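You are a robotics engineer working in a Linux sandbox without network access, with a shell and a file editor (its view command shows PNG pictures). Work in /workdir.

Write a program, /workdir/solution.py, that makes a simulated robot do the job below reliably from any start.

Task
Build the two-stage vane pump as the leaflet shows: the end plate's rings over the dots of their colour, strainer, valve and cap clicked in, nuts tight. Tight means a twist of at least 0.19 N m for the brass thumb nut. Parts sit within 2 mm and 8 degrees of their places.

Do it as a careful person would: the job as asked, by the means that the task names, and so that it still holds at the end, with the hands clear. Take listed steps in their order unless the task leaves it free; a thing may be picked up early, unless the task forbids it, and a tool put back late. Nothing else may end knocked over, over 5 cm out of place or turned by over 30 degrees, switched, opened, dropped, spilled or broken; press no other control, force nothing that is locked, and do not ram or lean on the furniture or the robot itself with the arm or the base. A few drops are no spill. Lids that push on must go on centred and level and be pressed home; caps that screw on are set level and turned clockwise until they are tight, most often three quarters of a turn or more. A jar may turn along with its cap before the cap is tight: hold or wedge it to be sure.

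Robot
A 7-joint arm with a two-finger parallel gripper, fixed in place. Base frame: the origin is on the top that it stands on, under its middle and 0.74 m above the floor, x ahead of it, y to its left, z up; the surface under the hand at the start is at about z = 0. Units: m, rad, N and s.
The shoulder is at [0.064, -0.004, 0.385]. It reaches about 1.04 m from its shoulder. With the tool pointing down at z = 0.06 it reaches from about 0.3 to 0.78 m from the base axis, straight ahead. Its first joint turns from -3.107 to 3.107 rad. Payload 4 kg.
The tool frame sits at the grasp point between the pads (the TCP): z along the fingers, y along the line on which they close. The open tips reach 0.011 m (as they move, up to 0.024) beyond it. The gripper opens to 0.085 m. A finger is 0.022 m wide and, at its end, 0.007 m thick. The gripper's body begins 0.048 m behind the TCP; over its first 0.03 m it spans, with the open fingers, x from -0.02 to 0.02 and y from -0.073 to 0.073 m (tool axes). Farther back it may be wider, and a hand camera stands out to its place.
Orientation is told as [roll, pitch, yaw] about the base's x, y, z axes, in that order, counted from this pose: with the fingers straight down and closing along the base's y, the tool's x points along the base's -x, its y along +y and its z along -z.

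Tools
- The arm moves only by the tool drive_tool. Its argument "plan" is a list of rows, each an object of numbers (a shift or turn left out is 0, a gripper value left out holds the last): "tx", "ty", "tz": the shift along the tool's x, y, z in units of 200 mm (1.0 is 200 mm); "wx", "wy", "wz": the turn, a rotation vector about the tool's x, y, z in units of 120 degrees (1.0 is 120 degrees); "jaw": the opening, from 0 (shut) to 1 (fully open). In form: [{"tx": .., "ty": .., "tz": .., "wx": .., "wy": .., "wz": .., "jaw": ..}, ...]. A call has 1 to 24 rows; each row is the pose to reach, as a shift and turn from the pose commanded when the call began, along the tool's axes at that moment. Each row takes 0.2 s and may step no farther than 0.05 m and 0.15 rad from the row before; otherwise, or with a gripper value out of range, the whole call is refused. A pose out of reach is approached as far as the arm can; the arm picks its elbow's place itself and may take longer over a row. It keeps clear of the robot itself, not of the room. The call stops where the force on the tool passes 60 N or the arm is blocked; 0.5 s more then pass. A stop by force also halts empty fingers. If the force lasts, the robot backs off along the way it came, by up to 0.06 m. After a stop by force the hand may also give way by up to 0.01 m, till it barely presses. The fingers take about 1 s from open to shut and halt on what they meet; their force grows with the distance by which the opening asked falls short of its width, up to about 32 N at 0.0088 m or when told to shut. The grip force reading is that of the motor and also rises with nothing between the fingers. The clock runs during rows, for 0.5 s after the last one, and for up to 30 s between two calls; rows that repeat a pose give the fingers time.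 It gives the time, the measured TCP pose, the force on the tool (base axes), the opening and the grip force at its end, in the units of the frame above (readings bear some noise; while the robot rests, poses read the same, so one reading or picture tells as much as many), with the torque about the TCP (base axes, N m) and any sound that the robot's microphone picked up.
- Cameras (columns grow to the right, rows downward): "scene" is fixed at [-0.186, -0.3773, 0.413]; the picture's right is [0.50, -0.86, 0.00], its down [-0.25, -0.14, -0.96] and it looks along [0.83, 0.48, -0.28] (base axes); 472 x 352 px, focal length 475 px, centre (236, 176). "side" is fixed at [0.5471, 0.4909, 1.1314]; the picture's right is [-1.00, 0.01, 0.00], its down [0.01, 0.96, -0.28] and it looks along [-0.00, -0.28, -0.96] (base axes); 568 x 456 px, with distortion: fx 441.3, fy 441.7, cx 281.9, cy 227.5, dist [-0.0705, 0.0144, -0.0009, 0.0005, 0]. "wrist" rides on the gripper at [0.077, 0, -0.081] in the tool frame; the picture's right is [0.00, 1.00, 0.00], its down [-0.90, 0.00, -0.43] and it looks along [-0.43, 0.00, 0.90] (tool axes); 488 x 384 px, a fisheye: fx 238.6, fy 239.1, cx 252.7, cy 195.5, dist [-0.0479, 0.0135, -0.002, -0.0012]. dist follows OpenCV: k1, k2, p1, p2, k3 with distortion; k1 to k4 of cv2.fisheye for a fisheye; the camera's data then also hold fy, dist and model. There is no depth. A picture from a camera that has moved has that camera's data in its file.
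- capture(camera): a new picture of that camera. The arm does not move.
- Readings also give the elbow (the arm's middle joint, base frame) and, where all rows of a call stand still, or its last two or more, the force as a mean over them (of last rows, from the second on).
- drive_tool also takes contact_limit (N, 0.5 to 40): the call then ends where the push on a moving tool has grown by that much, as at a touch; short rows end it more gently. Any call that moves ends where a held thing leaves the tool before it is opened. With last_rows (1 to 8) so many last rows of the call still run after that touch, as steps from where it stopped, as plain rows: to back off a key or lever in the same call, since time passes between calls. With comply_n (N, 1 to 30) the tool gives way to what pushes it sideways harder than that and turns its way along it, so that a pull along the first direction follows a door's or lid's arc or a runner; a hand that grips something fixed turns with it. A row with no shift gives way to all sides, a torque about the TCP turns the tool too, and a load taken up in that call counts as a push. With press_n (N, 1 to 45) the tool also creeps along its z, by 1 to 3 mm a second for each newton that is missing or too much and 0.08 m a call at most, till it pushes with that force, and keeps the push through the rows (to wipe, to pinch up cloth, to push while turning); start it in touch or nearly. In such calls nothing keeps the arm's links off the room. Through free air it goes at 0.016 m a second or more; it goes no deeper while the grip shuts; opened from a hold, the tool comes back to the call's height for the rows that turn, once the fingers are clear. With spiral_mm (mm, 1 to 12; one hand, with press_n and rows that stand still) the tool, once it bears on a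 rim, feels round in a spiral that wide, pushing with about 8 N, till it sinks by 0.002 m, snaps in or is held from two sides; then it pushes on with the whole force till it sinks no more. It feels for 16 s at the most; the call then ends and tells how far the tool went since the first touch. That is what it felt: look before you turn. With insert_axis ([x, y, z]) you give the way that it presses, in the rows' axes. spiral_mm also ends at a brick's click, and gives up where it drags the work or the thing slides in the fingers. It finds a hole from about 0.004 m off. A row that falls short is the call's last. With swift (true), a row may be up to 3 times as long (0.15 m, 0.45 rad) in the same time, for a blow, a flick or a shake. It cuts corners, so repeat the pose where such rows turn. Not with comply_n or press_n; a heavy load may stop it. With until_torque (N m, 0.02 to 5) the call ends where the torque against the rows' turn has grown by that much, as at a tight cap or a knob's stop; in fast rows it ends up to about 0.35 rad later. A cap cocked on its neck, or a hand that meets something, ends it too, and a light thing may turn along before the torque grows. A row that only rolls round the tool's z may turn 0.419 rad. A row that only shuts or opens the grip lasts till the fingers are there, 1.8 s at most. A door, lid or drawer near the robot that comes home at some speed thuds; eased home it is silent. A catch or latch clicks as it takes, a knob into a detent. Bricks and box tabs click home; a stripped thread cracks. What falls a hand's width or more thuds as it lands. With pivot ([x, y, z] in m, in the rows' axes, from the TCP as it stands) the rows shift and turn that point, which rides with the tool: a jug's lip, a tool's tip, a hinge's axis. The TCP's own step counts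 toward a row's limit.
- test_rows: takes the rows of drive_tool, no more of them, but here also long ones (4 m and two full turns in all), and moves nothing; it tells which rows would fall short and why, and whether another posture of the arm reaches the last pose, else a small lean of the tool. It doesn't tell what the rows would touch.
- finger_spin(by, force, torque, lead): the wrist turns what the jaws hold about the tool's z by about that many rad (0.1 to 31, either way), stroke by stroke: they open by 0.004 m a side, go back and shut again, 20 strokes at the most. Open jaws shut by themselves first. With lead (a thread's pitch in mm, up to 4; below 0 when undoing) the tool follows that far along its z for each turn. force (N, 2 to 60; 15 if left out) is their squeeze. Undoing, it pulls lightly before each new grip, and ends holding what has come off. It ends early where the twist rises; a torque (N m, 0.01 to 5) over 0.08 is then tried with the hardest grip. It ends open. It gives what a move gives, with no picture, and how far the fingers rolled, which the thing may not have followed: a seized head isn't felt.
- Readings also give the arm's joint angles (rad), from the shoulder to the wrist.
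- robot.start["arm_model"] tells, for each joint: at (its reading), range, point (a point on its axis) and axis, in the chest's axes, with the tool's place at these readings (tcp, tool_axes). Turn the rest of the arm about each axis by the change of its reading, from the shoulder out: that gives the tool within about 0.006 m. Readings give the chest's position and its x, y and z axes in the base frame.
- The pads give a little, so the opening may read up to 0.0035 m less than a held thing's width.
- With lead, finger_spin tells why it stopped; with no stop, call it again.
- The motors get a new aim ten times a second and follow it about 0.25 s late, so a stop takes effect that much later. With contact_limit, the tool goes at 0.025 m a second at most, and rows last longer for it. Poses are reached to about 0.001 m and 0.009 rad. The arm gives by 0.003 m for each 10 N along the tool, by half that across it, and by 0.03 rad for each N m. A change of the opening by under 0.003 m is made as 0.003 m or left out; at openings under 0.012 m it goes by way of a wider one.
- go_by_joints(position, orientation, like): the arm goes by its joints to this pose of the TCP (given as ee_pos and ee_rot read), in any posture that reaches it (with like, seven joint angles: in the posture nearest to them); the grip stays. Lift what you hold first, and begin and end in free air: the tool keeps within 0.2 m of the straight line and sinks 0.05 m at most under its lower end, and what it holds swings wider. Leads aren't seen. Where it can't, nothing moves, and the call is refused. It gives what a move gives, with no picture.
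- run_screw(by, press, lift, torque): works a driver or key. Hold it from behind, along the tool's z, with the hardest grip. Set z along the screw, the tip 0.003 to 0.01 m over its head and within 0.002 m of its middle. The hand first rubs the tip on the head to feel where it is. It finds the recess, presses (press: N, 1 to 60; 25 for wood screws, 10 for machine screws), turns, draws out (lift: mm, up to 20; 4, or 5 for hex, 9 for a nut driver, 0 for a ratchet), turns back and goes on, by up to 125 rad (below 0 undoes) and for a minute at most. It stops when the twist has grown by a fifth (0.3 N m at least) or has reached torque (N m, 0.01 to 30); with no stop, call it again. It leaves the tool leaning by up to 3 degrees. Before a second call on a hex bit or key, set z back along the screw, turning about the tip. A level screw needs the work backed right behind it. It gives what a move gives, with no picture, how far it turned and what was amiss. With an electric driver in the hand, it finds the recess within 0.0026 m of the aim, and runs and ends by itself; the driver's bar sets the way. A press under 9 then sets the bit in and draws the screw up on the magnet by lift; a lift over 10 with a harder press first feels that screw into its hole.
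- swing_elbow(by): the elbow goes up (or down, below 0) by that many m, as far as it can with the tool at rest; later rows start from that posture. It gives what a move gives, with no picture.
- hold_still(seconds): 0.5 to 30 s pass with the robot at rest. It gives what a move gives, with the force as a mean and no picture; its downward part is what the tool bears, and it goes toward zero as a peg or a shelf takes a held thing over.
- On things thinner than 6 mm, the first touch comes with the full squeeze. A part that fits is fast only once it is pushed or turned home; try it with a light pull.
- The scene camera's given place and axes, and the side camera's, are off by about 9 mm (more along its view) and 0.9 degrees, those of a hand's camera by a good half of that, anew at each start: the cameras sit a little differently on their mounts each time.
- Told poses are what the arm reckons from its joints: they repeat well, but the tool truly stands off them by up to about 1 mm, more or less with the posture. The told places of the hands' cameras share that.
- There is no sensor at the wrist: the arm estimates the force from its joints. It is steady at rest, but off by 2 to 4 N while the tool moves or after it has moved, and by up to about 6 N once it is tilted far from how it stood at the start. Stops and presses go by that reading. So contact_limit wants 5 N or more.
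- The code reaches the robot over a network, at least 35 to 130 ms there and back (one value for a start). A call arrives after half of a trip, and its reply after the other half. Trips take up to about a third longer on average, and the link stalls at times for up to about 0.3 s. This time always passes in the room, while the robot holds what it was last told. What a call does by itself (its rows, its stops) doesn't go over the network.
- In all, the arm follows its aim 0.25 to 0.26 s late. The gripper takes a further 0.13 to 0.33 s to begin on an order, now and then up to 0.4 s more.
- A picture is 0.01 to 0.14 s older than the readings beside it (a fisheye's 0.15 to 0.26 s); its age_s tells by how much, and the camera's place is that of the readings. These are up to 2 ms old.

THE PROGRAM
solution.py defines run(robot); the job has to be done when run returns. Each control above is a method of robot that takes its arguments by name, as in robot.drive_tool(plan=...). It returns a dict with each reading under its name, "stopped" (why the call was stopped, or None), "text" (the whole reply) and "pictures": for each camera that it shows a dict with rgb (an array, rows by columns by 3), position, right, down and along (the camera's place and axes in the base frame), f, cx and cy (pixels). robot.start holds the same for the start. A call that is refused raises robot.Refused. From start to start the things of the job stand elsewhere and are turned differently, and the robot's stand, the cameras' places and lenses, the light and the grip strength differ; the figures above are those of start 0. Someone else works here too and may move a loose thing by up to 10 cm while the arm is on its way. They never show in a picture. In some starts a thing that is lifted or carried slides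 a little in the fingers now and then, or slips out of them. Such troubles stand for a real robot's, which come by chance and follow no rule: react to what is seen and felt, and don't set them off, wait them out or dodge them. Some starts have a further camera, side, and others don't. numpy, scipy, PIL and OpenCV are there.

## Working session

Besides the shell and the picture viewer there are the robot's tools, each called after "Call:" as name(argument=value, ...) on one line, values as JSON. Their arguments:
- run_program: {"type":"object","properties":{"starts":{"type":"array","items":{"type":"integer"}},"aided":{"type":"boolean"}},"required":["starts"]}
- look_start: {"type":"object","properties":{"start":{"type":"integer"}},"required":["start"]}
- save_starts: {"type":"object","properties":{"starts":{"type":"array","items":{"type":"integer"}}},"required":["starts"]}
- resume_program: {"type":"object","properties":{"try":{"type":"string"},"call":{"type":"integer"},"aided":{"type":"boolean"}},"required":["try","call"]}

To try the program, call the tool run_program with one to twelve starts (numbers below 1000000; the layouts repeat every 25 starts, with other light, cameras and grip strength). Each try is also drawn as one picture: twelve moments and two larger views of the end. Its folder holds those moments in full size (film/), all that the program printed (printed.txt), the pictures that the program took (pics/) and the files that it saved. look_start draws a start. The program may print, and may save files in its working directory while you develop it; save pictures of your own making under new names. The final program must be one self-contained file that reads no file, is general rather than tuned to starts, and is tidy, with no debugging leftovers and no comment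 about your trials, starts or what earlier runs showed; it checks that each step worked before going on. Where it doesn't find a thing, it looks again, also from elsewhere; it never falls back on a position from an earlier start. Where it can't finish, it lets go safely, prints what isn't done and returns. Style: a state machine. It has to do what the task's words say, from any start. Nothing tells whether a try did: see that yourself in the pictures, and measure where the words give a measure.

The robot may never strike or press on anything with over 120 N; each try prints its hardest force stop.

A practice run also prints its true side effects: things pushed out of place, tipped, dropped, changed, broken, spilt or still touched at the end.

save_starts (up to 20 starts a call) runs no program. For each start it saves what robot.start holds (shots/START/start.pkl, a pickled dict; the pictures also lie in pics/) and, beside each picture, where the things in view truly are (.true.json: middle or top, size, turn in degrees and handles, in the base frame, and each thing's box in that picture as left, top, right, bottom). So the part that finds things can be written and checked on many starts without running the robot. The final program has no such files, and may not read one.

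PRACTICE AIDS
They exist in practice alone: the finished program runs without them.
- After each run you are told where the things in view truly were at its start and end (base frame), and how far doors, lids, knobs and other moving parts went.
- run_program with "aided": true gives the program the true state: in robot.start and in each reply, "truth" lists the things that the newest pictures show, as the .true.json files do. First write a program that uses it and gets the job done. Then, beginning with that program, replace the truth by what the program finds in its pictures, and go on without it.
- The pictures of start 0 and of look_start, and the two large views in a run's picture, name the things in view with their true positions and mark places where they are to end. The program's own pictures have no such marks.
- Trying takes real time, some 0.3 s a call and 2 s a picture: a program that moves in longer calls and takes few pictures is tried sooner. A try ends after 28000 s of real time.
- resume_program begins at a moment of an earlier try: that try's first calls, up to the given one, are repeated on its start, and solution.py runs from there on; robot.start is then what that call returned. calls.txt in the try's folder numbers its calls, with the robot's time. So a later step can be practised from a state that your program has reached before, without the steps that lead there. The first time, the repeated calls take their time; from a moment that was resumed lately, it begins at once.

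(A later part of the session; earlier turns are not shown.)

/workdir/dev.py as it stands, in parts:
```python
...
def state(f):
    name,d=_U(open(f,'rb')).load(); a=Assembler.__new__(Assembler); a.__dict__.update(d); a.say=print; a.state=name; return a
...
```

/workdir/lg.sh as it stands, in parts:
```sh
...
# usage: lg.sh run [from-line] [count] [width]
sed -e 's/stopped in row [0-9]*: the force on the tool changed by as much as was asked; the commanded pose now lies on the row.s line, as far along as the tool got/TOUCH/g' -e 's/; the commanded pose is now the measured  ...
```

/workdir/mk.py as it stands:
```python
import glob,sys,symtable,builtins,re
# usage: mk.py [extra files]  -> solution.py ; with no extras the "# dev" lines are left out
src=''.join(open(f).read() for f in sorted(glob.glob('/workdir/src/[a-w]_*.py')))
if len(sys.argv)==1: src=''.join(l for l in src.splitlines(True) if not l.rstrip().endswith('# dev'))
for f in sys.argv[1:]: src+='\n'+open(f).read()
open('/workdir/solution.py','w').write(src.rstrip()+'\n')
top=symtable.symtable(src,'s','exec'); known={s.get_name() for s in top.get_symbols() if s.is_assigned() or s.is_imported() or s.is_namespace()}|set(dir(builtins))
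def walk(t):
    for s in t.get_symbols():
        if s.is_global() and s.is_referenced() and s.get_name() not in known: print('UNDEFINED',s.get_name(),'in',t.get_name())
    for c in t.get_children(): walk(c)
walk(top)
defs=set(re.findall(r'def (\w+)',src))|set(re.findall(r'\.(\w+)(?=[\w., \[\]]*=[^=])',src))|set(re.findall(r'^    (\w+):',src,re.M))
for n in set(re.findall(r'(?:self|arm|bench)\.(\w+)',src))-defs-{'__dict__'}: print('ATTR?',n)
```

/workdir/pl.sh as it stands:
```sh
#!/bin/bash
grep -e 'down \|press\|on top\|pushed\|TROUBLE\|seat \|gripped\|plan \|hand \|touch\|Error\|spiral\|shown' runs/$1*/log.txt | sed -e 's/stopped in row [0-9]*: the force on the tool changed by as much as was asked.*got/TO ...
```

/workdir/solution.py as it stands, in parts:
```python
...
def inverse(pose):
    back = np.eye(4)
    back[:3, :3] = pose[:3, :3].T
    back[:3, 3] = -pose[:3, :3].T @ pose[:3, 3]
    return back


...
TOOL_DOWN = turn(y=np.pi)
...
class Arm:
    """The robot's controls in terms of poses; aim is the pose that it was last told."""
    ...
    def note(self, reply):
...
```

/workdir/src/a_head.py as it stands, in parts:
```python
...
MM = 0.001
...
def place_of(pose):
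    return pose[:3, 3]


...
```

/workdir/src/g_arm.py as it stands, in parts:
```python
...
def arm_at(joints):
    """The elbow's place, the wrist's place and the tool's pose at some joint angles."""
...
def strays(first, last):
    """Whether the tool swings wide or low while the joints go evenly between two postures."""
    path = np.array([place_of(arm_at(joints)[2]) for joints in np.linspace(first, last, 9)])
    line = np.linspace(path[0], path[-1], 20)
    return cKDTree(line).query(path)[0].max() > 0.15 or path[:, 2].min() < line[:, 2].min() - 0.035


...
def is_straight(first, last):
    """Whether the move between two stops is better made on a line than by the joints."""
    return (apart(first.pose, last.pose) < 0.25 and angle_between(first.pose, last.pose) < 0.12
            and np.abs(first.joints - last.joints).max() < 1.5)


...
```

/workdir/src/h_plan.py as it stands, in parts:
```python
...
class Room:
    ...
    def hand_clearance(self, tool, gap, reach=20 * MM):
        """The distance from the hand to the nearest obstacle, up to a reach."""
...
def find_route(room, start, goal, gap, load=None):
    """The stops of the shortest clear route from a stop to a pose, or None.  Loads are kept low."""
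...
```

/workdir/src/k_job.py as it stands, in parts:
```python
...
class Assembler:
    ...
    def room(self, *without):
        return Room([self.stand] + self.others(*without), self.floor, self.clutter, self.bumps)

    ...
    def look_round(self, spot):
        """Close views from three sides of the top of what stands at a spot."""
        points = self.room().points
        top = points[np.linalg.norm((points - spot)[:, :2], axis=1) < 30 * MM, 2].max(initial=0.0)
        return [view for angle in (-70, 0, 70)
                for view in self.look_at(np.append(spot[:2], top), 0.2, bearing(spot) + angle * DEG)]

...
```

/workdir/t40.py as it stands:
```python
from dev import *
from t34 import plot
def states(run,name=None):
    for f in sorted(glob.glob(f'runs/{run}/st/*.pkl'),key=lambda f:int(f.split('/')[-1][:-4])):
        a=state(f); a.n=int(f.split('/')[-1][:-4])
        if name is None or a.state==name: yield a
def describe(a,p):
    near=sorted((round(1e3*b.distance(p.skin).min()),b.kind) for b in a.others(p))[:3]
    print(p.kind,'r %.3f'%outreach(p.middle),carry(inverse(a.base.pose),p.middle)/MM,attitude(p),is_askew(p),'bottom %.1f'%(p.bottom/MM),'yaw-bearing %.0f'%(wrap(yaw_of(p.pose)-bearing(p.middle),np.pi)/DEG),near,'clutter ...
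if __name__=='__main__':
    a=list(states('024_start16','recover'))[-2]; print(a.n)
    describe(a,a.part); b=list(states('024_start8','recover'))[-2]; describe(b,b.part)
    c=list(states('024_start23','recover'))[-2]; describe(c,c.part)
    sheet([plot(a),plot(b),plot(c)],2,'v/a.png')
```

Call:
run_program(starts=[25,26,28,31,44,45,43,47,46,48], aided=true)

```text
start 25: the program ran to its end; ended at 1672 s after 711 calls; force stops 0; side effects: none; picture: runs/034_start25/film.png
truly, at the start (base frame, m): tall stator middle [0.772, 0.382, 0.015], turned 166.0 degrees; tall rotor middle [0.649, 0.14, 0.015], turned -121.0 degrees; tall vane middle [0.62, 0.356, 0.023], turned -111.0 degrees; middle plate middle [0.381, 0.013, 0.016], turned -124.0 degrees; short stator middle [0.909, 0.308, 0.009], turned 86.0 degrees; short rotor middle [0.617, 0.498, 0.009], turned 35.0 degrees; short vane middle [0.562, 0.16, 0.017], turned -50.0 degrees; end plate middle [0.456, -0.038, 0.017], turned -124.0 degrees; steel spacer middle [0.476, -0.25, 0.008], turned -95.0 degrees; steel spacer middle [0.645, 0.045, 0.008], turned 15.0 degrees; inlet strainer middle [0.388, -0.135, 0.009], turned 44.0 degrees; exhaust valve middle [0.438, 0.219, 0.009], turned -119.0 degrees; shaft cap middle [0.61, 0.078, 0.009], turned -180.0 degrees; brass thumb nut middle [0.347, 0.188, 0.007], turned 131.0 degrees; brass thumb nut middle [0.263, 0.135, 0.007], turned 18.0 degrees
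truly, at the end (base frame, m): tall stator middle [0.524, 0.169, 0.053], turned -135.0 degrees; tall rotor middle [0.522, 0.171, 0.053], turned -135.0 degrees; tall vane middle [0.533, 0.182, 0.053], turned -132.0 degrees; middle plate middle [0.524, 0.17, 0.072], turned -135.0 degrees; short stator middle [0.523, 0.17, 0.085], turned 45.0 degrees; short rotor middle [0.522, 0.171, 0.085], turned 46.0 degrees; end plate middle [0.523, 0.169, 0.099], turned -135.0 degrees; steel spacer middle [0.491, 0.137, 0.112], turned -20.0 degrees; steel spacer middle [0.556, 0.202, 0.112], turned 59.0 degrees; inlet strainer middle [0.542, 0.188, 0.107], turned -149.0 degrees; exhaust valve middle [0.505, 0.151, 0.107], turned -117.0 degrees; shaft cap middle [0.523, 0.169, 0.108], turned -149.0 degrees; brass thumb nut middle [0.556, 0.202, 0.127], turned 98.0 degrees; brass thumb nut middle [0.491, 0.137, 0.127], turned -15.0 degrees; valve holder middle [0.347, 0.092, 0.006], turned -135.0 degrees; plate rest middle [0.419, -0.012, 0.006], turned -124.0 degrees
insert: the short rotor doesn't go in
bring: the arm was stopped on its way

start 26: the program ran to its end; ended at 1709 s after 736 calls; force stops 0; side effects: none; picture: runs/034_start26/film.png
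truly, at the start (base frame, m): tall stator middle [0.64, 0.544, 0.015], turned 0.0 degrees; tall rotor middle [0.631, 0.127, 0.015], turned 123.0 degrees; middle plate middle [0.37, 0.07, 0.016], turned -141.0 degrees; short stator middle [0.851, 0.354, 0.009], turned 108.0 degrees; short rotor middle [0.511, 0.35, 0.009], turned -31.0 degrees; short vane middle [0.582, 0.07, 0.009], turned -165.0 degrees; end plate middle [0.427, 0.001, 0.017], turned -141.0 degrees; steel spacer middle [0.427, 0.288, 0.008], turned -58.0 degrees; steel spacer middle [0.569, 0.145, 0.008], turned 97.0 degrees; inlet strainer middle [0.48, -0.118, 0.009], turned -126.0 degrees; exhaust valve middle [0.21, 0.004, 0.009], turned -160.0 degrees; shaft cap middle [0.541, 0.199, 0.017], turned -78.0 degrees; brass thumb nut middle [0.298, -0.094, 0.007], turned -60.0 degrees; brass thumb nut middle [0.266, -0.034, 0.007], turned -113.0 degrees; valve holder middle [0.311, 0.127, 0.006], turned -135.0 degrees; vane holder middle [0.651, 0.358, 0.007], turned -152.0 degrees
truly, at the end (base frame, m): tall stator middle [0.488, 0.205, 0.053], turned 45.0 degrees; tall rotor middle [0.486, 0.207, 0.053], turned -135.0 degrees; middle plate middle [0.488, 0.205, 0.072], turned -135.0 degrees; short stator middle [0.487, 0.205, 0.085], turned 45.0 degrees; short rotor middle [0.486, 0.207, 0.085], turned 45.0 degrees; end plate middle [0.488, 0.205, 0.099], turned -135.0 degrees; steel spacer middle [0.456, 0.173, 0.112], turned -49.0 degrees; steel spacer middle [0.52, 0.238, 0.112], turned 128.0 degrees; inlet strainer middle [0.506, 0.224, 0.107], turned -76.0 degrees; exhaust valve middle [0.469, 0.187, 0.107], turned -39.0 degrees; shaft cap middle [0.488, 0.205, 0.108], turned -126.0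 degrees; brass thumb nut middle [0.455, 0.173, 0.127], turned -31.0 degrees; brass thumb nut middle [0.52, 0.238, 0.127], turned -88.0 degrees; valve holder middle [0.311, 0.127, 0.006], turned -135.0 degrees; plate rest middle [0.398, 0.036, 0.006], turned -141.0 degrees
approach: the tall rotor isn't where it was
bring: the arm was stopped on its way

start 28: the program ran to its end; ended at 1605 s after 707 calls; force stops 0; side effects: none; picture: runs/034_start28/film.png
truly, at the start (base frame, m): tall stator middle [0.327, -0.657, 0.015], turned -38.0 degrees; tall rotor middle [0.518, -0.663, 0.015], turned 13.0 degrees; tall vane middle [0.427, -0.483, 0.023], turned 110.0 degrees; tall vane middle [0.416, -0.454, 0.023], turned 110.0 degrees; middle plate middle [0.084, -0.396, 0.016], turned 119.0 degrees; short stator middle [0.355, -0.815, 0.009], turned -140.0 degrees; short rotor middle [0.357, -0.534, 0.009], turned 7.0 degrees; short vane middle [0.177, -0.668, 0.009], turned -46.0 degrees; short vane middle [0.307, -0.42, 0.009], turned -36.0 degrees; end plate middle [0.005, -0.44, 0.017], turned 119.0 degrees; steel spacer middle [-0.095, -0.405, 0.008], turned -122.0 degrees; steel spacer middle [0.157, -0.467, 0.008], turned 84.0 degrees; inlet strainer middle [0.178, -0.603, 0.009], turned 2.0 degrees; exhaust valve middle [-0.167, -0.412, 0.009], turned 98.0 degrees; shaft cap middle [0.143, -0.635, 0.009], turned 163.0 degrees; brass thumb nut middle [0.093, -0.24, 0.007], turned -179.0 degrees
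truly, at the end (base frame, m): tall stator middle [0.241, -0.523, 0.053], turned -45.0 degrees; tall rotor middle [0.243, -0.521, 0.053], turned -45.0 degrees; tall vane middle [0.232, -0.51, 0.053], turned 135.0 degrees; tall vane middle [0.253, -0.533, 0.053], turned 135.0 degrees; middle plate middle [0.241, -0.523, 0.072], turned 135.0 degrees; short stator middle [0.241, -0.523, 0.085], turned -45.0 degrees; short rotor middle [0.243, -0.521, 0.085], turned -46.0 degrees; short vane middle [0.232, -0.511, 0.085], turned -48.0 degrees; short vane middle [0.253, -0.532, 0.085], turned -43.0 degrees; end plate middle [0.241, -0.523, 0.099], turned 135.0 degrees; steel spacer middle [0.208, -0.49, 0.112], turned -62.0 degrees; steel spacer middle [0.273, -0.556, 0.112], turned 98.0 degrees; inlet strainer middle [0.259, -0.541, 0.107], turned 131.0 degrees; exhaust valve middle [0.222, -0.504, 0.107], turned 125.0 degrees; shaft cap middle [0.241, -0.523, 0.108], turned -166.0 degrees; brass thumb nut middle [0.208, -0.491, 0.127], turned -169.0 degrees
grasp: the short rotor didn't come up
grasp: the valve didn't come up
bring: the arm was stopped on its way

start 31: the program ran to its end; ended at 1576 s after 649 calls; force stops 0; side effects: none; picture: runs/034_start31/film.png
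truly, at the start (base frame, m): tall stator middle [0.739, 0.202, 0.015], turned -40.0 degrees; tall rotor middle [0.499, 0.467, 0.015], turned -66.0 degrees; tall vane middle [0.485, 0.35, 0.023], turned -107.0 degrees; tall vane middle [0.476, 0.321, 0.023], turned -107.0 degrees; middle plate middle [0.359, -0.056, 0.016], turned -115.0 degrees; short stator middle [0.725, 0.348, 0.009], turned 143.0 degrees; short rotor middle [0.621, 0.301, 0.009], turned -11.0 degrees; end plate middle [0.44, -0.094, 0.017], turned -115.0 degrees; steel spacer middle [0.571, 0.077, 0.008], turned 149.0 degrees; steel spacer middle [0.319, 0.191, 0.008], turned -3.0 degrees; inlet strainer middle [0.688, 0.092, 0.009], turned -77.0 degrees; exhaust valve middle [0.603, 0.205, 0.009], turned -39.0 degrees; shaft cap middle [0.52, 0.208, 0.017], turned -144.0 degrees; brass thumb nut middle [0.37, 0.21, 0.007], turned -123.0 degrees; brass thumb nut middle [0.549, -0.027, 0.007], turned -179.0 degrees; vane holder middle [0.472, 0.307, 0.007], turned -107.0 degrees
truly, at the end (base frame, m): tall stator middle [0.488, 0.134, 0.053], turned 45.0 degrees; tall rotor middle [0.487, 0.136, 0.053], turned -135.0 degrees; tall vane middle [0.476, 0.125, 0.053], turned -135.0 degrees; tall vane middle [0.497, 0.146, 0.053], turned -135.0 degrees; middle plate middle [0.488, 0.135, 0.072], turned -135.0 degrees; short stator middle [0.488, 0.135, 0.085], turned -135.0 degrees; short rotor middle [0.486, 0.136, 0.085], turned 45.0 degrees; end plate middle [0.488, 0.135, 0.099], turned -135.0 degrees; steel spacer middle [0.521, 0.167, 0.112], turned -176.0 degrees; steel spacer middle [0.456, 0.102, 0.112], turned 11.0 degrees; inlet strainer middle [0.507, 0.153, 0.107], turned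 -123.0 degrees; exhaust valve middle [0.47, 0.116, 0.107], turned -165.0 degrees; shaft cap middle [0.488, 0.135, 0.108], turned -17.0 degrees; brass thumb nut middle [0.52, 0.167, 0.127], turned -145.0 degrees; brass thumb nut middle [0.455, 0.102, 0.127], turned -169.0 degrees; valve holder middle [0.311, 0.057, 0.006], turned -135.0 degrees
bring: the arm was stopped on its way

start 44: the program ran to its end; ended at 1376 s after 556 calls; force stops 0; side effects: none; picture: runs/034_start44/film.png
truly, at the start (base frame, m): tall stator middle [0.56, 0.058, 0.015], turned 77.0 degrees; tall rotor middle [0.559, 0.372, 0.015], turned 84.0 degrees; tall vane middle [0.482, 0.303, 0.023], turned -141.0 degrees; tall vane middle [0.458, 0.284, 0.023], turned -141.0 degrees; middle plate middle [0.297, -0.085, 0.016], turned -135.0 degrees; short stator middle [0.715, 0.18, 0.009], turned 136.0 degrees; short rotor middle [0.385, 0.153, 0.009], turned -49.0 degrees; short vane middle [0.483, -0.052, 0.009], turned -51.0 degrees; short vane middle [0.435, 0.356, 0.009], turned -140.0 degrees; end plate middle [0.361, -0.149, 0.017], turned -135.0 degrees; steel spacer middle [0.4, -0.215, 0.008], turned -180.0 degrees; steel spacer middle [0.237, -0.295, 0.008], turned 17.0 degrees; inlet strainer middle [0.456, -0.017, 0.009], turned 174.0 degrees; exhaust valve middle [0.417, -0.063, 0.009], turned -121.0 degrees; shaft cap middle [0.502, -0.09, 0.009], turned 2.0 degrees; brass thumb nut middle [0.293, -0.22, 0.007], turned 144.0 degrees
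truly, at the end (base frame, m): tall stator middle [0.417, 0.064, 0.053], turned 45.0 degrees; tall rotor middle [0.416, 0.065, 0.053], turned 45.0 degrees; tall vane middle [0.405, 0.054, 0.053], turned -136.0 degrees; tall vane middle [0.427, 0.076, 0.053], turned -136.0 degrees; middle plate middle [0.418, 0.063, 0.072], turned 45.0 degrees; short stator middle [0.417, 0.063, 0.085], turned -135.0 degrees; short rotor middle [0.415, 0.065, 0.085], turned -133.0 degrees; short vane middle [0.426, 0.076, 0.085], turned 48.0 degrees; short vane middle [0.405, 0.054, 0.085], turned -135.0 degrees; end plate middle [0.418, 0.064, 0.099], turned -135.0 degrees; steel spacer middle [0.45, 0.096, 0.112], turned -77.0 degrees; steel spacer middle [0.385, 0.031, 0.112], turned 121.0 degrees; inlet strainer middle [0.436, 0.082, 0.107], turned -104.0 degrees; exhaust valve middle [0.399, 0.045, 0.107], turned -118.0 degrees; shaft cap middle [0.418, 0.064, 0.108], turned 61.0 degrees; brass thumb nut middle [0.45, 0.096, 0.127], turned -162.0 degrees

start 45: the program ran to its end; ended at 1385 s after 578 calls; force stops 0; side effects: none; picture: runs/034_start45/film.png
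truly, at the start (base frame, m): tall stator middle [0.812, 0.322, 0.015], turned -106.0 degrees; tall rotor middle [0.663, 0.12, 0.015], turned 141.0 degrees; middle plate middle [0.369, 0.062, 0.016], turned -140.0 degrees; short stator middle [0.657, 0.312, 0.009], turned 126.0 degrees; short rotor middle [0.718, 0.455, 0.009], turned -176.0 degrees; end plate middle [0.427, -0.007, 0.017], turned -140.0 degrees; steel spacer middle [0.213, 0.153, 0.008], turned -35.0 degrees; steel spacer middle [0.212, 0.211, 0.008], turned -7.0 degrees; inlet strainer middle [0.422, 0.314, 0.009], turned -71.0 degrees; exhaust valve middle [0.303, -0.099, 0.009], turned 64.0 degrees; shaft cap middle [0.488, 0.304, 0.013], turned -136.0 degrees; brass thumb nut middle [0.496, -0.15, 0.007], turned 47.0 degrees; brass thumb nut middle [0.323, -0.148, 0.007], turned -69.0 degrees; valve holder middle [0.311, 0.127, 0.006], turned -135.0 degrees
truly, at the end (base frame, m): tall stator middle [0.488, 0.205, 0.053], turned -135.0 degrees; tall rotor middle [0.486, 0.207, 0.053], turned -134.0 degrees; middle plate middle [0.487, 0.205, 0.072], turned -135.0 degrees; short stator middle [0.487, 0.205, 0.085], turned -135.0 degrees; short rotor middle [0.486, 0.207, 0.085], turned -134.0 degrees; end plate middle [0.487, 0.205, 0.099], turned -135.0 degrees; steel spacer middle [0.456, 0.173, 0.112], turned -35.0 degrees; inlet strainer middle [0.506, 0.223, 0.107], turned -125.0 degrees; exhaust valve middle [0.469, 0.186, 0.107], turned -131.0 degrees; shaft cap middle [0.487, 0.205, 0.108], turned -176.0 degrees; brass thumb nut middle [0.52, 0.237, 0.127], turned 6.0 degrees; brass thumb nut middle [0.455, 0.172, 0.127], turned -50.0 degrees; valve holder middle [0.311, 0.127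, 0.006], turned -135.0 degrees; plate rest middle [0.398, 0.027, 0.006], turned -140.0 degrees; pump leaflet middle [0.719, -0.021, 0.133], turned -135.0 degrees

start 43: the program ran to its end; ended at 1424 s after 588 calls; force stops 1, the hardest at 60 N; side effects: none; picture: runs/034_start43/film.png
truly, at the start (base frame, m): tall stator middle [0.588, 0.464, 0.015], turned -46.0 degrees; tall rotor middle [0.893, 0.154, 0.015], turned 22.0 degrees; tall vane middle [0.472, 0.363, 0.023], turned -130.0 degrees; middle plate middle [0.35, -0.012, 0.016], turned -127.0 degrees; short stator middle [0.738, 0.277, 0.009], turned -123.0 degrees; short rotor middle [0.711, 0.445, 0.009], turned 158.0 degrees; short vane middle [0.373, 0.158, 0.009], turned 166.0 degrees; end plate middle [0.423, -0.066, 0.017], turned -127.0 degrees; steel spacer middle [0.243, 0.085, 0.008], turned -167.0 degrees; steel spacer middle [0.249, -0.084, 0.008], turned 82.0 degrees; inlet strainer middle [0.559, 0.034, 0.009], turned -135.0 degrees; exhaust valve middle [0.393, -0.185, 0.009], turned 79.0 degrees; shaft cap middle [0.381, 0.225, 0.009], turned -113.0 degrees; brass thumb nut middle [0.461, -0.141, 0.007], turned -7.0 degrees; brass thumb nut middle [0.501, 0.066, 0.007], turned -94.0 degrees; vane holder middle [0.443, 0.329, 0.007], turned -130.0 degrees
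truly, at the end (base frame, m): tall stator middle [0.488, 0.135, 0.053], turned 45.0 degrees; tall rotor middle [0.487, 0.136, 0.053], turned 45.0 degrees; tall vane middle [0.476, 0.125, 0.053], turned -131.0 degrees; middle plate middle [0.488, 0.134, 0.072], turned -136.0 degrees; short stator middle [0.488, 0.135, 0.085], turned -135.0 degrees; short rotor middle [0.486, 0.136, 0.085], turned -135.0 degrees; end plate middle [0.488, 0.134, 0.099], turned -135.0 degrees; steel spacer middle [0.456, 0.101, 0.112], turned 157.0 degrees; inlet strainer middle [0.506, 0.152, 0.107], turned -122.0 degrees; exhaust valve middle [0.469, 0.115, 0.107], turned -114.0 degrees; shaft cap middle [0.488, 0.134, 0.108], turned -99.0 degrees; brass thumb nut middle [0.455, 0.102, 0.127], turned 12.0 degrees; brass thumb nut middle [0.52, 0.167, 0.127], turned -63.0 degrees; valve holder middle [0.311, 0.057, 0.006], turned -135.0 degrees; plate rest middle [0.387, -0.039, 0.006], turned -127.0 degrees; vane holder middle [0.443, 0.329, 0.007], turned -130.0 degrees

start 47: the program ran to its end; ended at 1478 s after 640 calls; force stops 0; side effects: none; picture: runs/034_start47/film.png
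truly, at the start (base frame, m): tall stator middle [0.616, 0.174, 0.015], turned -74.0 degrees; tall rotor middle [0.334, 0.386, 0.015], turned 172.0 degrees; middle plate middle [0.32, -0.062, 0.016], turned -144.0 degrees; short stator middle [0.871, 0.178, 0.009], turned 158.0 degrees; short rotor middle [0.764, 0.272, 0.009], turned -7.0 degrees; short vane middle [0.501, 0.06, 0.009], turned 14.0 degrees; end plate middle [0.373, -0.134, 0.017], turned -144.0 degrees; steel spacer middle [0.392, 0.006, 0.008], turned 70.0 degrees; steel spacer middle [0.264, -0.228, 0.008], turned -101.0 degrees; inlet strainer middle [0.513, -0.067, 0.009], turned -108.0 degrees; exhaust valve middle [0.545, 0.073, 0.009], turned 162.0 degrees; shaft cap middle [0.342, 0.212, 0.009], turned -55.0 degrees; brass thumb nut middle [0.22, 0.235, 0.007], turned -74.0 degrees; brass thumb nut middle [0.169, -0.134, 0.007], turned -72.0 degrees; vane holder middle [0.503, 0.301, 0.007], turned -120.0 degrees
truly, at the end (base frame, m): tall stator middle [0.453, 0.099, 0.053], turned -135.0 degrees; tall rotor middle [0.451, 0.101, 0.053], turned -135.0 degrees; middle plate middle [0.452, 0.099, 0.072], turned -135.0 degrees; short stator middle [0.452, 0.099, 0.085], turned -135.0 degrees; short rotor middle [0.451, 0.101, 0.085], turned 47.0 degrees; short vane middle [0.46, 0.111, 0.085], turned 47.0 degrees; end plate middle [0.453, 0.098, 0.099], turned -135.0 degrees; steel spacer middle [0.485, 0.132, 0.112], turned 101.0 degrees; steel spacer middle [0.421, 0.066, 0.112], turned -11.0 degrees; inlet strainer middle [0.471, 0.117, 0.107], turned -113.0 degrees; exhaust valve middle [0.434, 0.08, 0.107], turned -119.0 degrees; shaft cap middle [0.453, 0.098, 0.108], turned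 -57.0 degrees; brass thumb nut middle [0.485, 0.131, 0.127], turned -133.0 degrees; brass thumb nut middle [0.42, 0.066, 0.127], turned 126.0 degrees; valve holder middle [0.276, 0.021, 0.006], turned -135.0 degrees; plate rest middle [0.347, -0.098, 0.006], turned -144.0 degrees
approach: the cap isn't where it was

start 46: the program ran to its end; ended at 1819 s after 780 calls; force stops 0; side effects: none; picture: runs/034_start46/film.png
truly, at the start (base frame, m): tall stator middle [0.688, 0.176, 0.015], turned -79.0 degrees; tall rotor middle [0.385, 0.207, 0.015], turned -99.0 degrees; tall vane middle [0.589, 0.395, 0.023], turned -162.0 degrees; tall vane middle [0.561, 0.385, 0.023], turned -162.0 degrees; middle plate middle [0.417, 0.044, 0.016], turned -138.0 degrees; short stator middle [0.877, 0.372, 0.009], turned -141.0 degrees; short rotor middle [0.796, 0.28, 0.009], turned 87.0 degrees; short vane middle [0.43, 0.315, 0.009], turned -169.0 degrees; end plate middle [0.478, -0.022, 0.017], turned -138.0 degrees; steel spacer middle [0.576, 0.057, 0.008], turned 53.0 degrees; steel spacer middle [0.593, 0.139, 0.008], turned 17.0 degrees; inlet strainer middle [0.285, 0.104, 0.009], turned -84.0 degrees; exhaust valve middle [0.392, -0.061, 0.009], turned 177.0 degrees; shaft cap middle [0.417, -0.11, 0.009], turned 106.0 degrees; brass thumb nut middle [0.314, -0.038, 0.007], turned 67.0 degrees; brass thumb nut middle [0.229, -0.011, 0.007], turned -162.0 degrees
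truly, at the end (base frame, m): tall stator middle [0.523, 0.17, 0.053], turned -135.0 degrees; tall rotor middle [0.522, 0.172, 0.053], turned -135.0 degrees; middle plate middle [0.523, 0.17, 0.072], turned -135.0 degrees; short stator middle [0.523, 0.17, 0.085], turned -135.0 degrees; short rotor middle [0.521, 0.171, 0.085], turned 45.0 degrees; end plate middle [0.523, 0.17, 0.099], turned -135.0 degrees; steel spacer middle [0.491, 0.137, 0.112], turned 109.0 degrees; steel spacer middle [0.556, 0.202, 0.112], turned 60.0 degrees; inlet strainer middle [0.542, 0.188, 0.107], turned -124.0 degrees; exhaust valve middle [0.505, 0.152, 0.107], turned -106.0 degrees; shaft cap middle [0.523, 0.17, 0.108], turned 166.0 degrees; brass thumb nut middle [0.556, 0.202, 0.127], turned 89.0 degrees; brass thumb nut middle [0.491, 0.137, 0.127], turned -154.0 degrees; valve holder middle [0.346, 0.092, 0.006], turned -135.0 degrees; plate rest middle [0.447, 0.011, 0.006], turned -138.0 degrees; vane holder middle [0.546, 0.381, 0.007], turned -162.0 degrees
bring: the arm was stopped on its way
approach: the tall stator isn't where it was
bring: the arm was stopped on its way

start 48: the program ran to its end; ended at 1803 s after 779 calls; force stops 1, the hardest at 61 N; side effects: none; picture: runs/034_start48/film.png
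truly, at the start (base frame, m): tall stator middle [0.891, -0.249, 0.015], turned 24.0 degrees; tall rotor middle [0.74, -0.3, 0.015], turned -50.0 degrees; tall vane middle [0.76, -0.203, 0.023], turned 170.0 degrees; tall vane middle [0.73, -0.198, 0.023], turned 170.0 degrees; middle plate middle [0.324, -0.262, 0.016], turned 170.0 degrees; short stator middle [0.793, -0.526, 0.009], turned -59.0 degrees; short rotor middle [0.586, -0.076, 0.009], turned 51.0 degrees; short vane middle [0.438, -0.223, 0.009], turned 122.0 degrees; end plate middle [0.309, -0.351, 0.017], turned 170.0 degrees; steel spacer middle [0.201, -0.257, 0.008], turned 108.0 degrees; steel spacer middle [0.263, -0.111, 0.008], turned -74.0 degrees; inlet strainer middle [0.718, -0.097, 0.009], turned 128.0 degrees; exhaust valve middle [0.453, -0.369, 0.009], turned -128.0 degrees; shaft cap middle [0.551, -0.154, 0.009], turned -151.0 degrees; brass thumb nut middle [0.544, -0.334, 0.007], turned 138.0 degrees; brass thumb nut middle [0.243, -0.175, 0.007], turned 91.0 degrees
truly, at the end (base frame, m): tall stator middle [0.54, -0.25, 0.053], turned 0.0 degrees; tall rotor middle [0.54, -0.248, 0.053], turned -1.0 degrees; tall vane middle [0.525, -0.248, 0.053], turned 179.0 degrees; tall vane middle [0.555, -0.248, 0.053], turned 180.0 degrees; middle plate middle [0.54, -0.25, 0.072], turned -180.0 degrees; short stator middle [0.54, -0.25, 0.085], turned -180.0 degrees; short rotor middle [0.54, -0.248, 0.085], turned 1.0 degrees; short vane middle [0.555, -0.248, 0.085], turned -178.0 degrees; end plate middle [0.54, -0.25, 0.099], turned -180.0 degrees; steel spacer middle [0.494, -0.25, 0.112], turned 168.0 degrees; steel spacer middle [0.586, -0.25, 0.112], turned -43.0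 degrees; inlet strainer middle [0.566, -0.25, 0.107], turned -11.0 degrees; exhaust valve middle [0.514, -0.25, 0.107], turned -12.0 degrees; shaft cap middle [0.54, -0.25, 0.108], turned -139.0 degrees; brass thumb nut middle [0.586, -0.25, 0.127], turned 157.0 degrees; brass thumb nut middle [0.494, -0.25, 0.127], turned 104.0 degrees
grasp: the fingers haven't got the tall rotor
grasp: the short vane didn't come up
survey: the arm was stopped on its way
grasp: the end plate didn't come up
```

```bash
cd /workdir; cat > tb.sh <<'E'
#!/bin/bash
# usage: tb.sh run_start from-call to-call
sed -e 's/stopped in row [0-9]*: the force on the tool changed by as much as was asked; the commanded pose now lies on the row.s line, as far along as the tool got/TOUCH/g' -e 's/; the commanded pose is now the measured one//' -e 's/  */ /g' /workdir/runs/$1/log.txt | awk -v a=$2 -v b=$3 '{ if (match($0,/\[[0-9]+ /)) n=substr($0,RSTART+1,RLENGTH-2)+0; if (n>=a && n<=b) print }' | grep -v -e '^\(approach\|grasp\|bring\|insert\|check\|set_down\|release\|recover\) ' -e 'shown 1' | cut -c1-${4:-190}
E
chmod +x tb.sh; for s in 43 48; do grep -n "hardest" runs/034_start$s/log.txt | head -1 | cut -c1-100; done; grep TROUBLE runs/034*/log.txt | sed -e 's/; the commanded pose is now the measured one//' -e 's/log.txt//' -e 's/runs.034_//' | cut -c1-200
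```

```text
289:   [493 884s] down [ 0.5 -0.6  0.8] [-0.4  1.4 -0.5] stops so far: 1, the hardest at 60 N | stop
163:   [330 627s] TROUBLE the arm was stopped on its way stops so far: 1, the hardest at 61 N | stop
start25/:   [232 450s] TROUBLE the short rotor doesn't go in 
start25/:   [310 580s] TROUBLE the arm was stopped on its way stopped in row 1: the held thing left the tool
start26/:   [62 123s] TROUBLE the tall rotor isn't where it was 
start26/:   [447 817s] TROUBLE the arm was stopped on its way stopped in row 18: the held thing left the tool
start28/:   [192 342s] TROUBLE the short rotor didn't come up stopped in row 3: the held thing left the tool
start28/:   [409 683s] TROUBLE the valve didn't come up stopped in row 3: the held thing left the tool
start28/:   [484 833s] TROUBLE the arm was stopped on its way heard: thud | stopped in row 8: the held thing left the tool
start31/:   [311 566s] TROUBLE the arm was stopped on its way heard: thud | stopped in row 8: the held thing left the tool
start46/:   [106 214s] TROUBLE the arm was stopped on its way stopped in row 1: the held thing left the tool
start46/:   [153 316s] TROUBLE the tall stator isn't where it was 
start46/:   [612 1122s] TROUBLE the arm was stopped on its way heard: thud | stopped in row 4: the held thing left the tool
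start47/:   [347 600s] TROUBLE the cap isn't where it was 
start48/:   [64 145s] TROUBLE the fingers haven't got the tall rotor 
start48/:   [324 612s] TROUBLE the short vane didn't come up stopped in row 1: the held thing left the tool
start48/:   [330 627s] TROUBLE the arm was stopped on its way stops so far: 1, the hardest at 61 N | stopped: the force on the tool passed its limit at 61 N (the readings are from after the stop)
start48/:   [446 831s] TROUBLE the end plate didn't come up stops so far: 1, the hardest at 61 N | stopped in row 3: the held thing left the tool
```

```bash
cd /workdir; ./tb.sh 034_start48 300 400; echo; ./tb.sh 034_start43 462 493; echo; ./tb.sh 034_start25 205 260; sed -n 322,334p runs/034_start48/calls.txt; grep -c . runs/034_start48/legs.txt
```

```text
 [305 584s] hand short stator sup 0.62 n 247 [-1.3 0. -0.5] [ 0.1 -0.1 0.1] true[-0.7 0.6 0.1] tilt 0
 [308 588s] settled [-0.1 0.2 60.3] [-0.3 0.8 -2.3]
 [309 591s] down [ 0.9 -0.2 0.8] [-3.5 2.7 1.6] 
 [314 596s] seat short stator sup 0.78 n 239 merit 0.37 [-0.3 -0.2 0.2] [-0. 0. -0.3] true[-0.9 0.2 0.3] tilt 0
 [314 596s] empty short vane sup 0.58 n 32 merit 0.00
choose [314 596s real 867 cpu 180] short vane
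 [314 596s] plan short vane hold [-2.01 0. 33.91] up [ 0. -0. -1.] True 0.023
 [319 605s] hover short vane sup 0.83 n 78 merit 0.64 [ 0.2 -0.1 -0. ] [-0. 0. -5.2] true[-0. -0.4 0.9] tilt 0
 [322 610s] gripped 5.3/4.9 25.7 [-2.16 0. 33.52] [0.4 0.9 1.2]
 [324 612s] TROUBLE the short vane didn't come up stopped in row 1: the held thing left the tool
survey [328 619s real 880 cpu 182] short vane
 [330 627s] TROUBLE the arm was stopped on its way stops so far: 1, the hardest at 61 N | stopped: the force on the tool passed its limit at 61 N (the readings are from after the stop)
survey [333 631s real 886 cpu 183] short vane
 [374 689s] surveyed 13 missing [] ['spacer 0.40 standing', 'spacer 0.38 standing']
choose [374 689s real 962 cpu 214] short vane
 [374 689s] plan short vane hold [-2.01 0.01 33.91] up [ 0. -0. -1.] True 0.023
 [378 724s] hover short vane sup 0.92 n 79 merit 0.73 [-0.2 -0.7 -0. ] [ 0. -0. 2.] true[-0.1 -0.5 0.9] tilt 0
 [381 730s] gripped 5.3/4.9 25.6 [-2.1 0. 33.61] [ 0.4 -0.4 1.2]
 [387 740s] hand short vane sup 0.40 n 6 [-0.1 -0. -0.2] [-0. 0. 0.] true[-0.4 0.1 0.8] tilt 0
 [388 742s] settled [-0.1 -0.1 11.9] [0.2 0.1 1.6]
 [389 743s] down [-0.2 0.2 -0.8] [0.4 1. 2.2] stops so far: 1, the hardest at 61 N
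 [394 749s] seat short vane sup 0.61 n 29 merit 0.31 [0.1 0.2 1.4] [-0. 0. -0.3] true[-0.2 -0.1 -0.4] tilt 0
 [394 749s] empty short vane sup 0.80 n 27 merit 0.00
choose [394 749s real 988 cpu 218] short vane
 [394 749s] plan short vane hold [-12.7 -0. 24.63] up [ 0.79 0. -0.61] False 0.023
 [399 758s] hover short vane sup 0.66 n 78 merit 0.09 [ 3.2 2. -0. ] [-0. 0. -3.5] true[3.1 4. 1.4] tilt 0

 [465 848s] settled [-0.1 0.4 12.3] [-0.4 1.1 -2.9]
 [466 849s] down [-0. 0.2 8.8] [-0.6 2.1 -0.9] TOUCH
click [466 849s real 1009 cpu 153] strainer
 [468 852s] press [ 1.2 -1.1 0.4] [1.9, 1.9, 0.7] [ 2.2 2. -0.3] heard: snap
 [473 857s] seat strainer sup 0.67 n 120 merit 0.28 [-0. 0.1 1.1] [0. 0. 0.] true[-1. 0.3 -1.2] tilt 0
 [473 857s] empty spacer sup 0.19 n 88 merit 0.03
choose [473 857s real 1024 cpu 153] spacer
 [473 857s] plan spacer hold [-0.62 0.02 27.86] up [-0.17 -0. -0.98] True 0.032
 [478 864s] hover spacer sup 0.73 n 100 merit 0.40 [-0.3 -0.5 0. ] [-0. -0. -0.] true[-0.8 0.7 -0.1] tilt 0
 [481 869s] gripped 14.0/14.0 41.2 [-0.33 0. 27.94] [ 0.7 0.6 -1.1]
 [487 877s] hand spacer sup 0.74 n 56 [-0.9 -0.2 -0.8] [-0. 0.9 0. ] true[-1.3 0.4 -1.5] tilt 0
 [492 882s] settled [ 0.2 -0.4 32.9] [ 1.5 1.8 -3.3]
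 [493 884s] down [ 0.5 -0.6 0.8] [-0.4 1.4 -0.5] stops so far: 1, the hardest at 60 N | TOUCH

 [205 378s] hover short rotor sup 0.73 n 244 merit 0.64 [0.7 0.1 0. ] [ 0. -0. -0.3] true[-0. -0.3 0.9] tilt 0
 [208 384s] gripped 35.9/35.6 41.9 [-3.41 0. 25.94] [-0.6 0.1 0.8]
 [215 399s] hand short rotor sup 0.46 n 216 [ 0.5 -0.2 3. ] [-0. 0.6 0.4] true[-2.3 -1.9 -6.8] tilt 0
 [220 403s] settled [ 0.1 -0.4 26.4] [0.8 2.9 1.4]
 [221 405s] down [ 0.5 -0.5 20.9] [0.6 3.5 0.2] TOUCH
 [223 412s] spiral [-1.4 -0.8 8.3] [ 0.1 -0.3 -1.6] 
 [224 414s] down [-2.2 -0.5 8. ] [-1.2 -0.2 -0.5] TOUCH
 [226 421s] spiral [-1.6 -1.3 8.6] [ 0.6 -0.8 -1.6] 
 [227 422s] down [-1.7 -1.2 8.2] [ 0.2 -0.1 -0.4] TOUCH
 [229 440s] spiral [-1.8 -0.7 8.5] [ 1.1 2.1 -1.2] 
 [230 442s] down [-1.8 -0.6 8.1] [-0.1 1.6 0.2] TOUCH
 [232 450s] spiral [-2.5 -1.3 8.9] [-0.9 1.3 -1.5] 
 [232 450s] TROUBLE the short rotor doesn't go in 
put_away [233 451s real 715 cpu 113] short rotor
 [237 458s] hand short rotor sup 0.55 n 220 [-0.5 -0. 2.8] [ 0. -0.5 0.3] true[-2.1 -1.9 -4.5] tilt 0
 [239 461s] set down 5.1061739663156995 [-0.3 0. -0.2]
choose [241 463s real 720 cpu 113] short rotor
 [241 463s] plan short rotor hold [-0. -0. 24.91] up [ 0. 0. -1.] True 0.054
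 [245 468s] hover short rotor sup 0.70 n 236 merit 0.60 [2.3 0.4 0. ] [ 0. -0. -0.6] true[-0.1 0. 1. ] tilt 0
 [248 474s] gripped 35.9/35.6 41.5 [ 0.39 -0. 24.74] [0.6 0.7 0.2]
 [253 480s] hand short rotor sup 0.68 n 196 [-0.1 -0.1 0. ] [-0. 1.6 -0.1] true[-0.5 0.2 1.3] tilt 0
 [256 483s] settled [-0. 0.1 26.5] [-0.3 0.2 -2.1]
 [257 486s] down [ 0.2 -0.6 0.6] [-2.3 0.4 1.6] TOUCH
322 610.5 s drive_tool
323 611.7 s drive_tool
324 612.4 s drive_tool
325 613.6 s drive_tool
326 614.8 s drive_tool
327 617.0 s drive_tool
328 618.7 s drive_tool
329 621.7 s go_by_joints
330 627.4 s go_by_joints
331 628.6 s drive_tool
332 630.0 s drive_tool
333 630.8 s drive_tool
334 632.8 s go_by_joints
117
```

```bash
cd /workdir; export OMP_NUM_THREADS=1 OPENBLAS_NUM_THREADS=1; cat > t49.py <<'E'
from t40 import *
a=state('runs/034_start48/st/328.pkl'); b=state('runs/034_start48/st/330.pkl'); arm=a.arm; room=a.room()
print(arm.joints,place_of(arm.tool),a.part.middle); print(b.arm.joints,place_of(b.arm.tool),b.arm.force); print(b.arm.reply['text'])
def trav(goal):
    r=find_route(room,arm.stop,goal,arm.gap)
    prev=arm.stop
    for s in r:
        print('stop',place_of(s.pose),s.joints,is_straight(prev,s),strays(prev.joints,s.joints))
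        for q in np.linspace(prev.joints,s.joints,9):
            e,w,t=arm_at(q); print('    ',q,place_of(t),round(room.hand_clearance(t,arm.gap,0.1)/MM))
        prev=s
    raise SystemExit
a.travel=trav
a.look_round(a.part.middle)
E
python3 t49.py; python3 - <<'E'
n=0
L=[l for l in open('/workdir/runs/034_start48/calls.txt') if 'go_by' in l]
k=[i for i,l in enumerate(L) if l.startswith('330 ')][0]
R=[l for l in open('/workdir/runs/034_start48/legs.txt') if 'route-leg' in l]
print(''.join(R[k-2:k+2]))
E
```

```text
[-0.5   0.63  0.06  1.85 -0.06  0.67 -0.41] [ 0.44 -0.22  0.17] [ 0.44 -0.22  0.01]
[ 0.    0.9   0.13  1.98 -1.92 -0.69  0.64] [ 0.45 -0.24  0.12] [ 3.2  0.5 -0.3]
clock: 627.4
ee_pos: [0.4546, -0.2441, 0.1174]
ee_rot: [0.188, 0.724, 1.77]
ft_force: [3.2, 0.5, -0.3]
ft_torque: [0.06, 0.04, 0.14]
finger_gap: 0.0853
finger_force: 0.1
joint angles: [0.003, 0.895, 0.129, 1.977, -1.918, -0.691, 0.644]
elbow: [0.3889, -0.005, 0.6469]
chest position: [-0.0002, 0.0, 0.3848]
chest axes: [[1.0, 0.0, 0.0], [0.0, 1.0, 0.0], [0.0, 0.0, 1.0]]
stops so far: 1, the hardest at 61 N
stopped: the force on the tool passed its limit at 61 N (the readings are from after the stop); the commanded pose is now the measured one
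stop [ 0.37 -0.18  0.18] [-0.53  0.48  0.    2.11  0.    0.55 -0.  ] False False
     [-0.5   0.63  0.06  1.85 -0.06  0.67 -0.41] [ 0.44 -0.22  0.17] 48
     [-0.5   0.61  0.05  1.88 -0.05  0.66 -0.36] [ 0.43 -0.22  0.17] 57
     [-0.51  0.59  0.05  1.91 -0.05  0.64 -0.31] [ 0.42 -0.21  0.17] 68
     [-0.51  0.57  0.04  1.95 -0.04  0.63 -0.26] [ 0.41 -0.21  0.17] 79
     [-0.52  0.56  0.03  1.98 -0.03  0.61 -0.2 ] [ 0.4  -0.2   0.18] 90
     [-0.52  0.54  0.02  2.01 -0.02  0.6  -0.15] [ 0.4  -0.2   0.18] 100
     [-0.53  0.52  0.02  2.04 -0.02  0.58 -0.1 ] [ 0.39 -0.19  0.18] 100
     [-0.53  0.5   0.01  2.08 -0.01  0.57 -0.05] [ 0.38 -0.19  0.18] 100
     [-0.53  0.48  0.    2.11  0.    0.55 -0.  ] [ 0.37 -0.18  0.18] 100
stop [ 0.45 -0.17  0.14] [ 0.07  0.83  0.    1.93 -2.18 -0.86  0.5 ] False False
     [-0.53  0.48  0.    2.11  0.    0.55 -0.  ] [ 0.37 -0.18  0.18] 100
     [-0.46  0.53  0.    2.09 -0.27  0.37  0.06] [ 0.45 -0.16  0.17] 78
     [-0.38  0.57  0.    2.06 -0.55  0.2   0.12] [ 0.52 -0.15  0.17] 57
     [-0.31  0.61  0.    2.04 -0.82  0.02  0.19] [ 0.57 -0.16  0.18] 65
     [-0.23  0.66  0.    2.02 -1.09 -0.16  0.25] [ 0.59 -0.17  0.17] 55
     [-0.16  0.7   0.    2.   -1.36 -0.33  0.31] [ 0.59 -0.18  0.17] 50
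     [-0.08  0.74  0.    1.97 -1.64 -0.51  0.37] [ 0.56 -0.19  0.16] 41
     [-0.01  0.79  0.    1.95 -1.91 -0.69  0.43] [ 0.51 -0.19  0.15] 50
     [ 0.07  0.83  0.    1.93 -2.18 -0.86  0.5 ] [ 0.45 -0.17  0.14] 56
stop [ 0.45 -0.17  0.1 ] [ 0.07  0.93  0.    1.92 -2.11 -0.81  0.4 ] True False
     [ 0.07  0.83  0.    1.93 -2.18 -0.86  0.5 ] [ 0.45 -0.17  0.14] 56
     [ 0.07  0.84  0.    1.93 -2.17 -0.86  0.48] [ 0.45 -0.17  0.13] 52
     [ 0.07  0.86  0.    1.93 -2.16 -0.85  0.47] [ 0.45 -0.17  0.13] 48
     [ 0.07  0.87  0.    1.92 -2.16 -0.84  0.46] [ 0.45 -0.17  0.12] 45
     [ 0.07  0.88  0.    1.92 -2.15 -0.84  0.45] [ 0.45 -0.17  0.12] 41
     [ 0.07  0.89  0.    1.92 -2.14 -0.83  0.43] [ 0.45 -0.17  0.11] 39
     [ 0.07  0.9   0.    1.92 -2.13 -0.83  0.42] [ 0.45 -0.17  0.11] 36
     [ 0.07  0.92  0.    1.92 -2.12 -0.82  0.41] [ 0.45 -0.17  0.1 ] 35
     [ 0.07  0.93  0.    1.92 -2.11 -0.81  0.4 ] [ 0.45 -0.17  0.1 ] 34
   route-leg 3.0s [-0.   -0.16  0.1   0.4  -0.1  -0.25 -0.78] miss 0.02
   route-leg 2.0s [-0.04 -0.15 -0.06  0.26  0.06 -0.13  0.41] miss 0.00
   route-leg 5.7s [ 0.54  0.41  0.13 -0.14 -1.92 -1.24  0.64] miss 0.26
   route-leg 1.9s [ 0.09  0.17 -0.1  -0.08 -0.11 -0.06 -0.39] miss 0.01
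```

```bash
cd /workdir; export OMP_NUM_THREADS=1 OPENBLAS_NUM_THREADS=1; cat > t49.py <<'E'
from t40 import *
a=state('runs/034_start48/st/328.pkl'); b=state('runs/034_start48/st/330.pkl'); arm=a.arm; room=a.room()
q0=np.array([-0.53,0.48,0,2.11,0,0.55,0]); q=b.arm.joints
print(arm_at(q)[2],b.arm.tool,arm_at(q)[1])
print(arm_at(q0+(q-q0)/0.88)[2]); print(arm_at(np.array([0.07,0.83,0,1.93,-2.18,-0.86,0.5]))[2])
print('clear at stop',room.hand_clearance(b.arm.tool,b.arm.gap,0.1)/MM, a.leaflet.middle)
for f in np.linspace(0.6,1.1,11):
    t=arm_at(q0+(q-q0)*f)[2]; print(round(f,2),place_of(t),room.hand_clearance(t,b.arm.gap,0.1)/MM)
E
python3 t49.py; awk '/route-leg/ {print $NF}' runs/03[34]*/legs.txt | sort -n | uniq -c | tail -12; grep -h route-leg runs/03[34]*/legs.txt | awk '$NF>0.12' | head -20
```

```text
[[ 0.15 -0.99 -0.05  0.45]
 [-0.73 -0.07 -0.67 -0.24]
 [ 0.66  0.14 -0.74  0.12]
 [ 0.    0.    0.    1.  ]] [[ 0.15 -0.99 -0.05  0.45]
 [-0.73 -0.07 -0.67 -0.24]
 [ 0.66  0.14 -0.74  0.12]
 [ 0.    0.    0.    1.  ]] [ 0.47 -0.04  0.35]
[[ 0.12 -0.95 -0.28  0.39]
 [-0.7   0.11 -0.7  -0.23]
 [ 0.7   0.28 -0.66  0.12]
 [ 0.    0.    0.    1.  ]]
[[-0.13 -0.98 -0.12  0.45]
 [-0.76  0.18 -0.63 -0.17]
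 [ 0.64  0.   -0.77  0.14]
 [ 0.    0.    0.    1.  ]]
clear at stop -0.24891363488065837 [ 0.5  -0.56  0.13]
0.6 [ 0.56 -0.21  0.14] 18.10359544070971
0.65 [ 0.55 -0.22  0.14] 10.65073712282615
0.7 [ 0.55 -0.22  0.13] 1.120153497553445
0.75 [ 0.54 -0.23  0.13] -6.432528978579134
0.8 [ 0.53 -0.24  0.13] 4.589729758332737
0.85 [ 0.51 -0.24  0.12] 13.958381539223483
0.9 [ 0.49 -0.24  0.12] 9.832451777129908
0.95 [ 0.48 -0.25  0.12] 6.270652687014557
1.0 [ 0.45 -0.24  0.12] -0.705396841262175
1.05 [ 0.43 -0.24  0.12] 4.859588960168441
1.1 [ 0.41 -0.23  0.12] 21.081717044920467
     12 0.08
      6 0.09
      7 0.10
      2 0.11
      1 0.12
      1 0.13
      1 0.14
      3 0.15
      1 0.18
      1 0.19
      1 0.26
      1 0.34
   route-leg 2.0s [-0.43 -0.12  0.    0.25 -0.07 -0.14  0.07] miss 0.13
   route-leg 6.4s [-0.23 -0.06 -0.03  0.22 -0.42 -0.44  1.79] miss 0.15
   route-leg 8.4s [-1.28 -0.1  -0.73  0.87  0.82 -1.01  2.48] miss 0.19
   route-leg 2.0s [-0.47 -0.08  0.02  0.19 -0.06 -0.1   0.05] miss 0.15
   route-leg 2.2s [-0.55 -0.02  0.    0.05 -0.06 -0.04  0.06] miss 0.15
   route-leg 6.1s [-0.75  0.1   0.16  0.75 -0.26 -0.85 -1.7 ] miss 0.14
   route-leg 5.7s [ 0.54  0.41  0.13 -0.14 -1.92 -1.24  0.64] miss 0.26
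   route-leg 1.9s [-0.42 -0.14 -0.01  0.3  -0.07 -0.16  0.08] miss 0.18
   route-leg 6.7s [-0.24 -0.07 -0.03  0.25 -0.27 -0.47  1.65] miss 0.34
```

```bash
cd /workdir; cat > x_leg.py <<'E'
def run(robot):
    np.set_printoptions(precision=3,suppress=True)
    arm=Arm(robot); LOGS=[]
    def go(q):
        q=np.array(q,float); pose=arm_at(q)[2]
        angles = Rotation.from_matrix((pose @ inverse(TOOL_DOWN))[:3, :3]).as_euler("xyz")
        try: r=robot.go_by_joints(position=place_of(pose).tolist(),orientation=angles.tolist(), like=q.tolist())
        except robot.Refused as e: print('refused',e); return
        arm.note(r); print(r['clock'],arm.joints,place_of(arm.tool),place_of(pose),r['stopped'])
    go([-0.53,0.48,0,2.11,0,0.55,0])
    go([0.07,0.83,0,1.93,-2.18,-0.86,0.5])
E
python3 mk.py x_leg.py; sed -i 's/^.*# dev$//' solution.py; python3 -c "import ast;ast.parse(open('/workdir/solution.py').read())"
```

```text
UNDEFINED LOG in by_joints
UNDEFINED LEGS in go
UNDEFINED traceback in run
UNDEFINED LOG in run
ATTR? say
ATTR? keep
ATTR? offset
ATTR? extra
ATTR? surveyed
ATTR? entering
ATTR? negative
ATTR? astype
```

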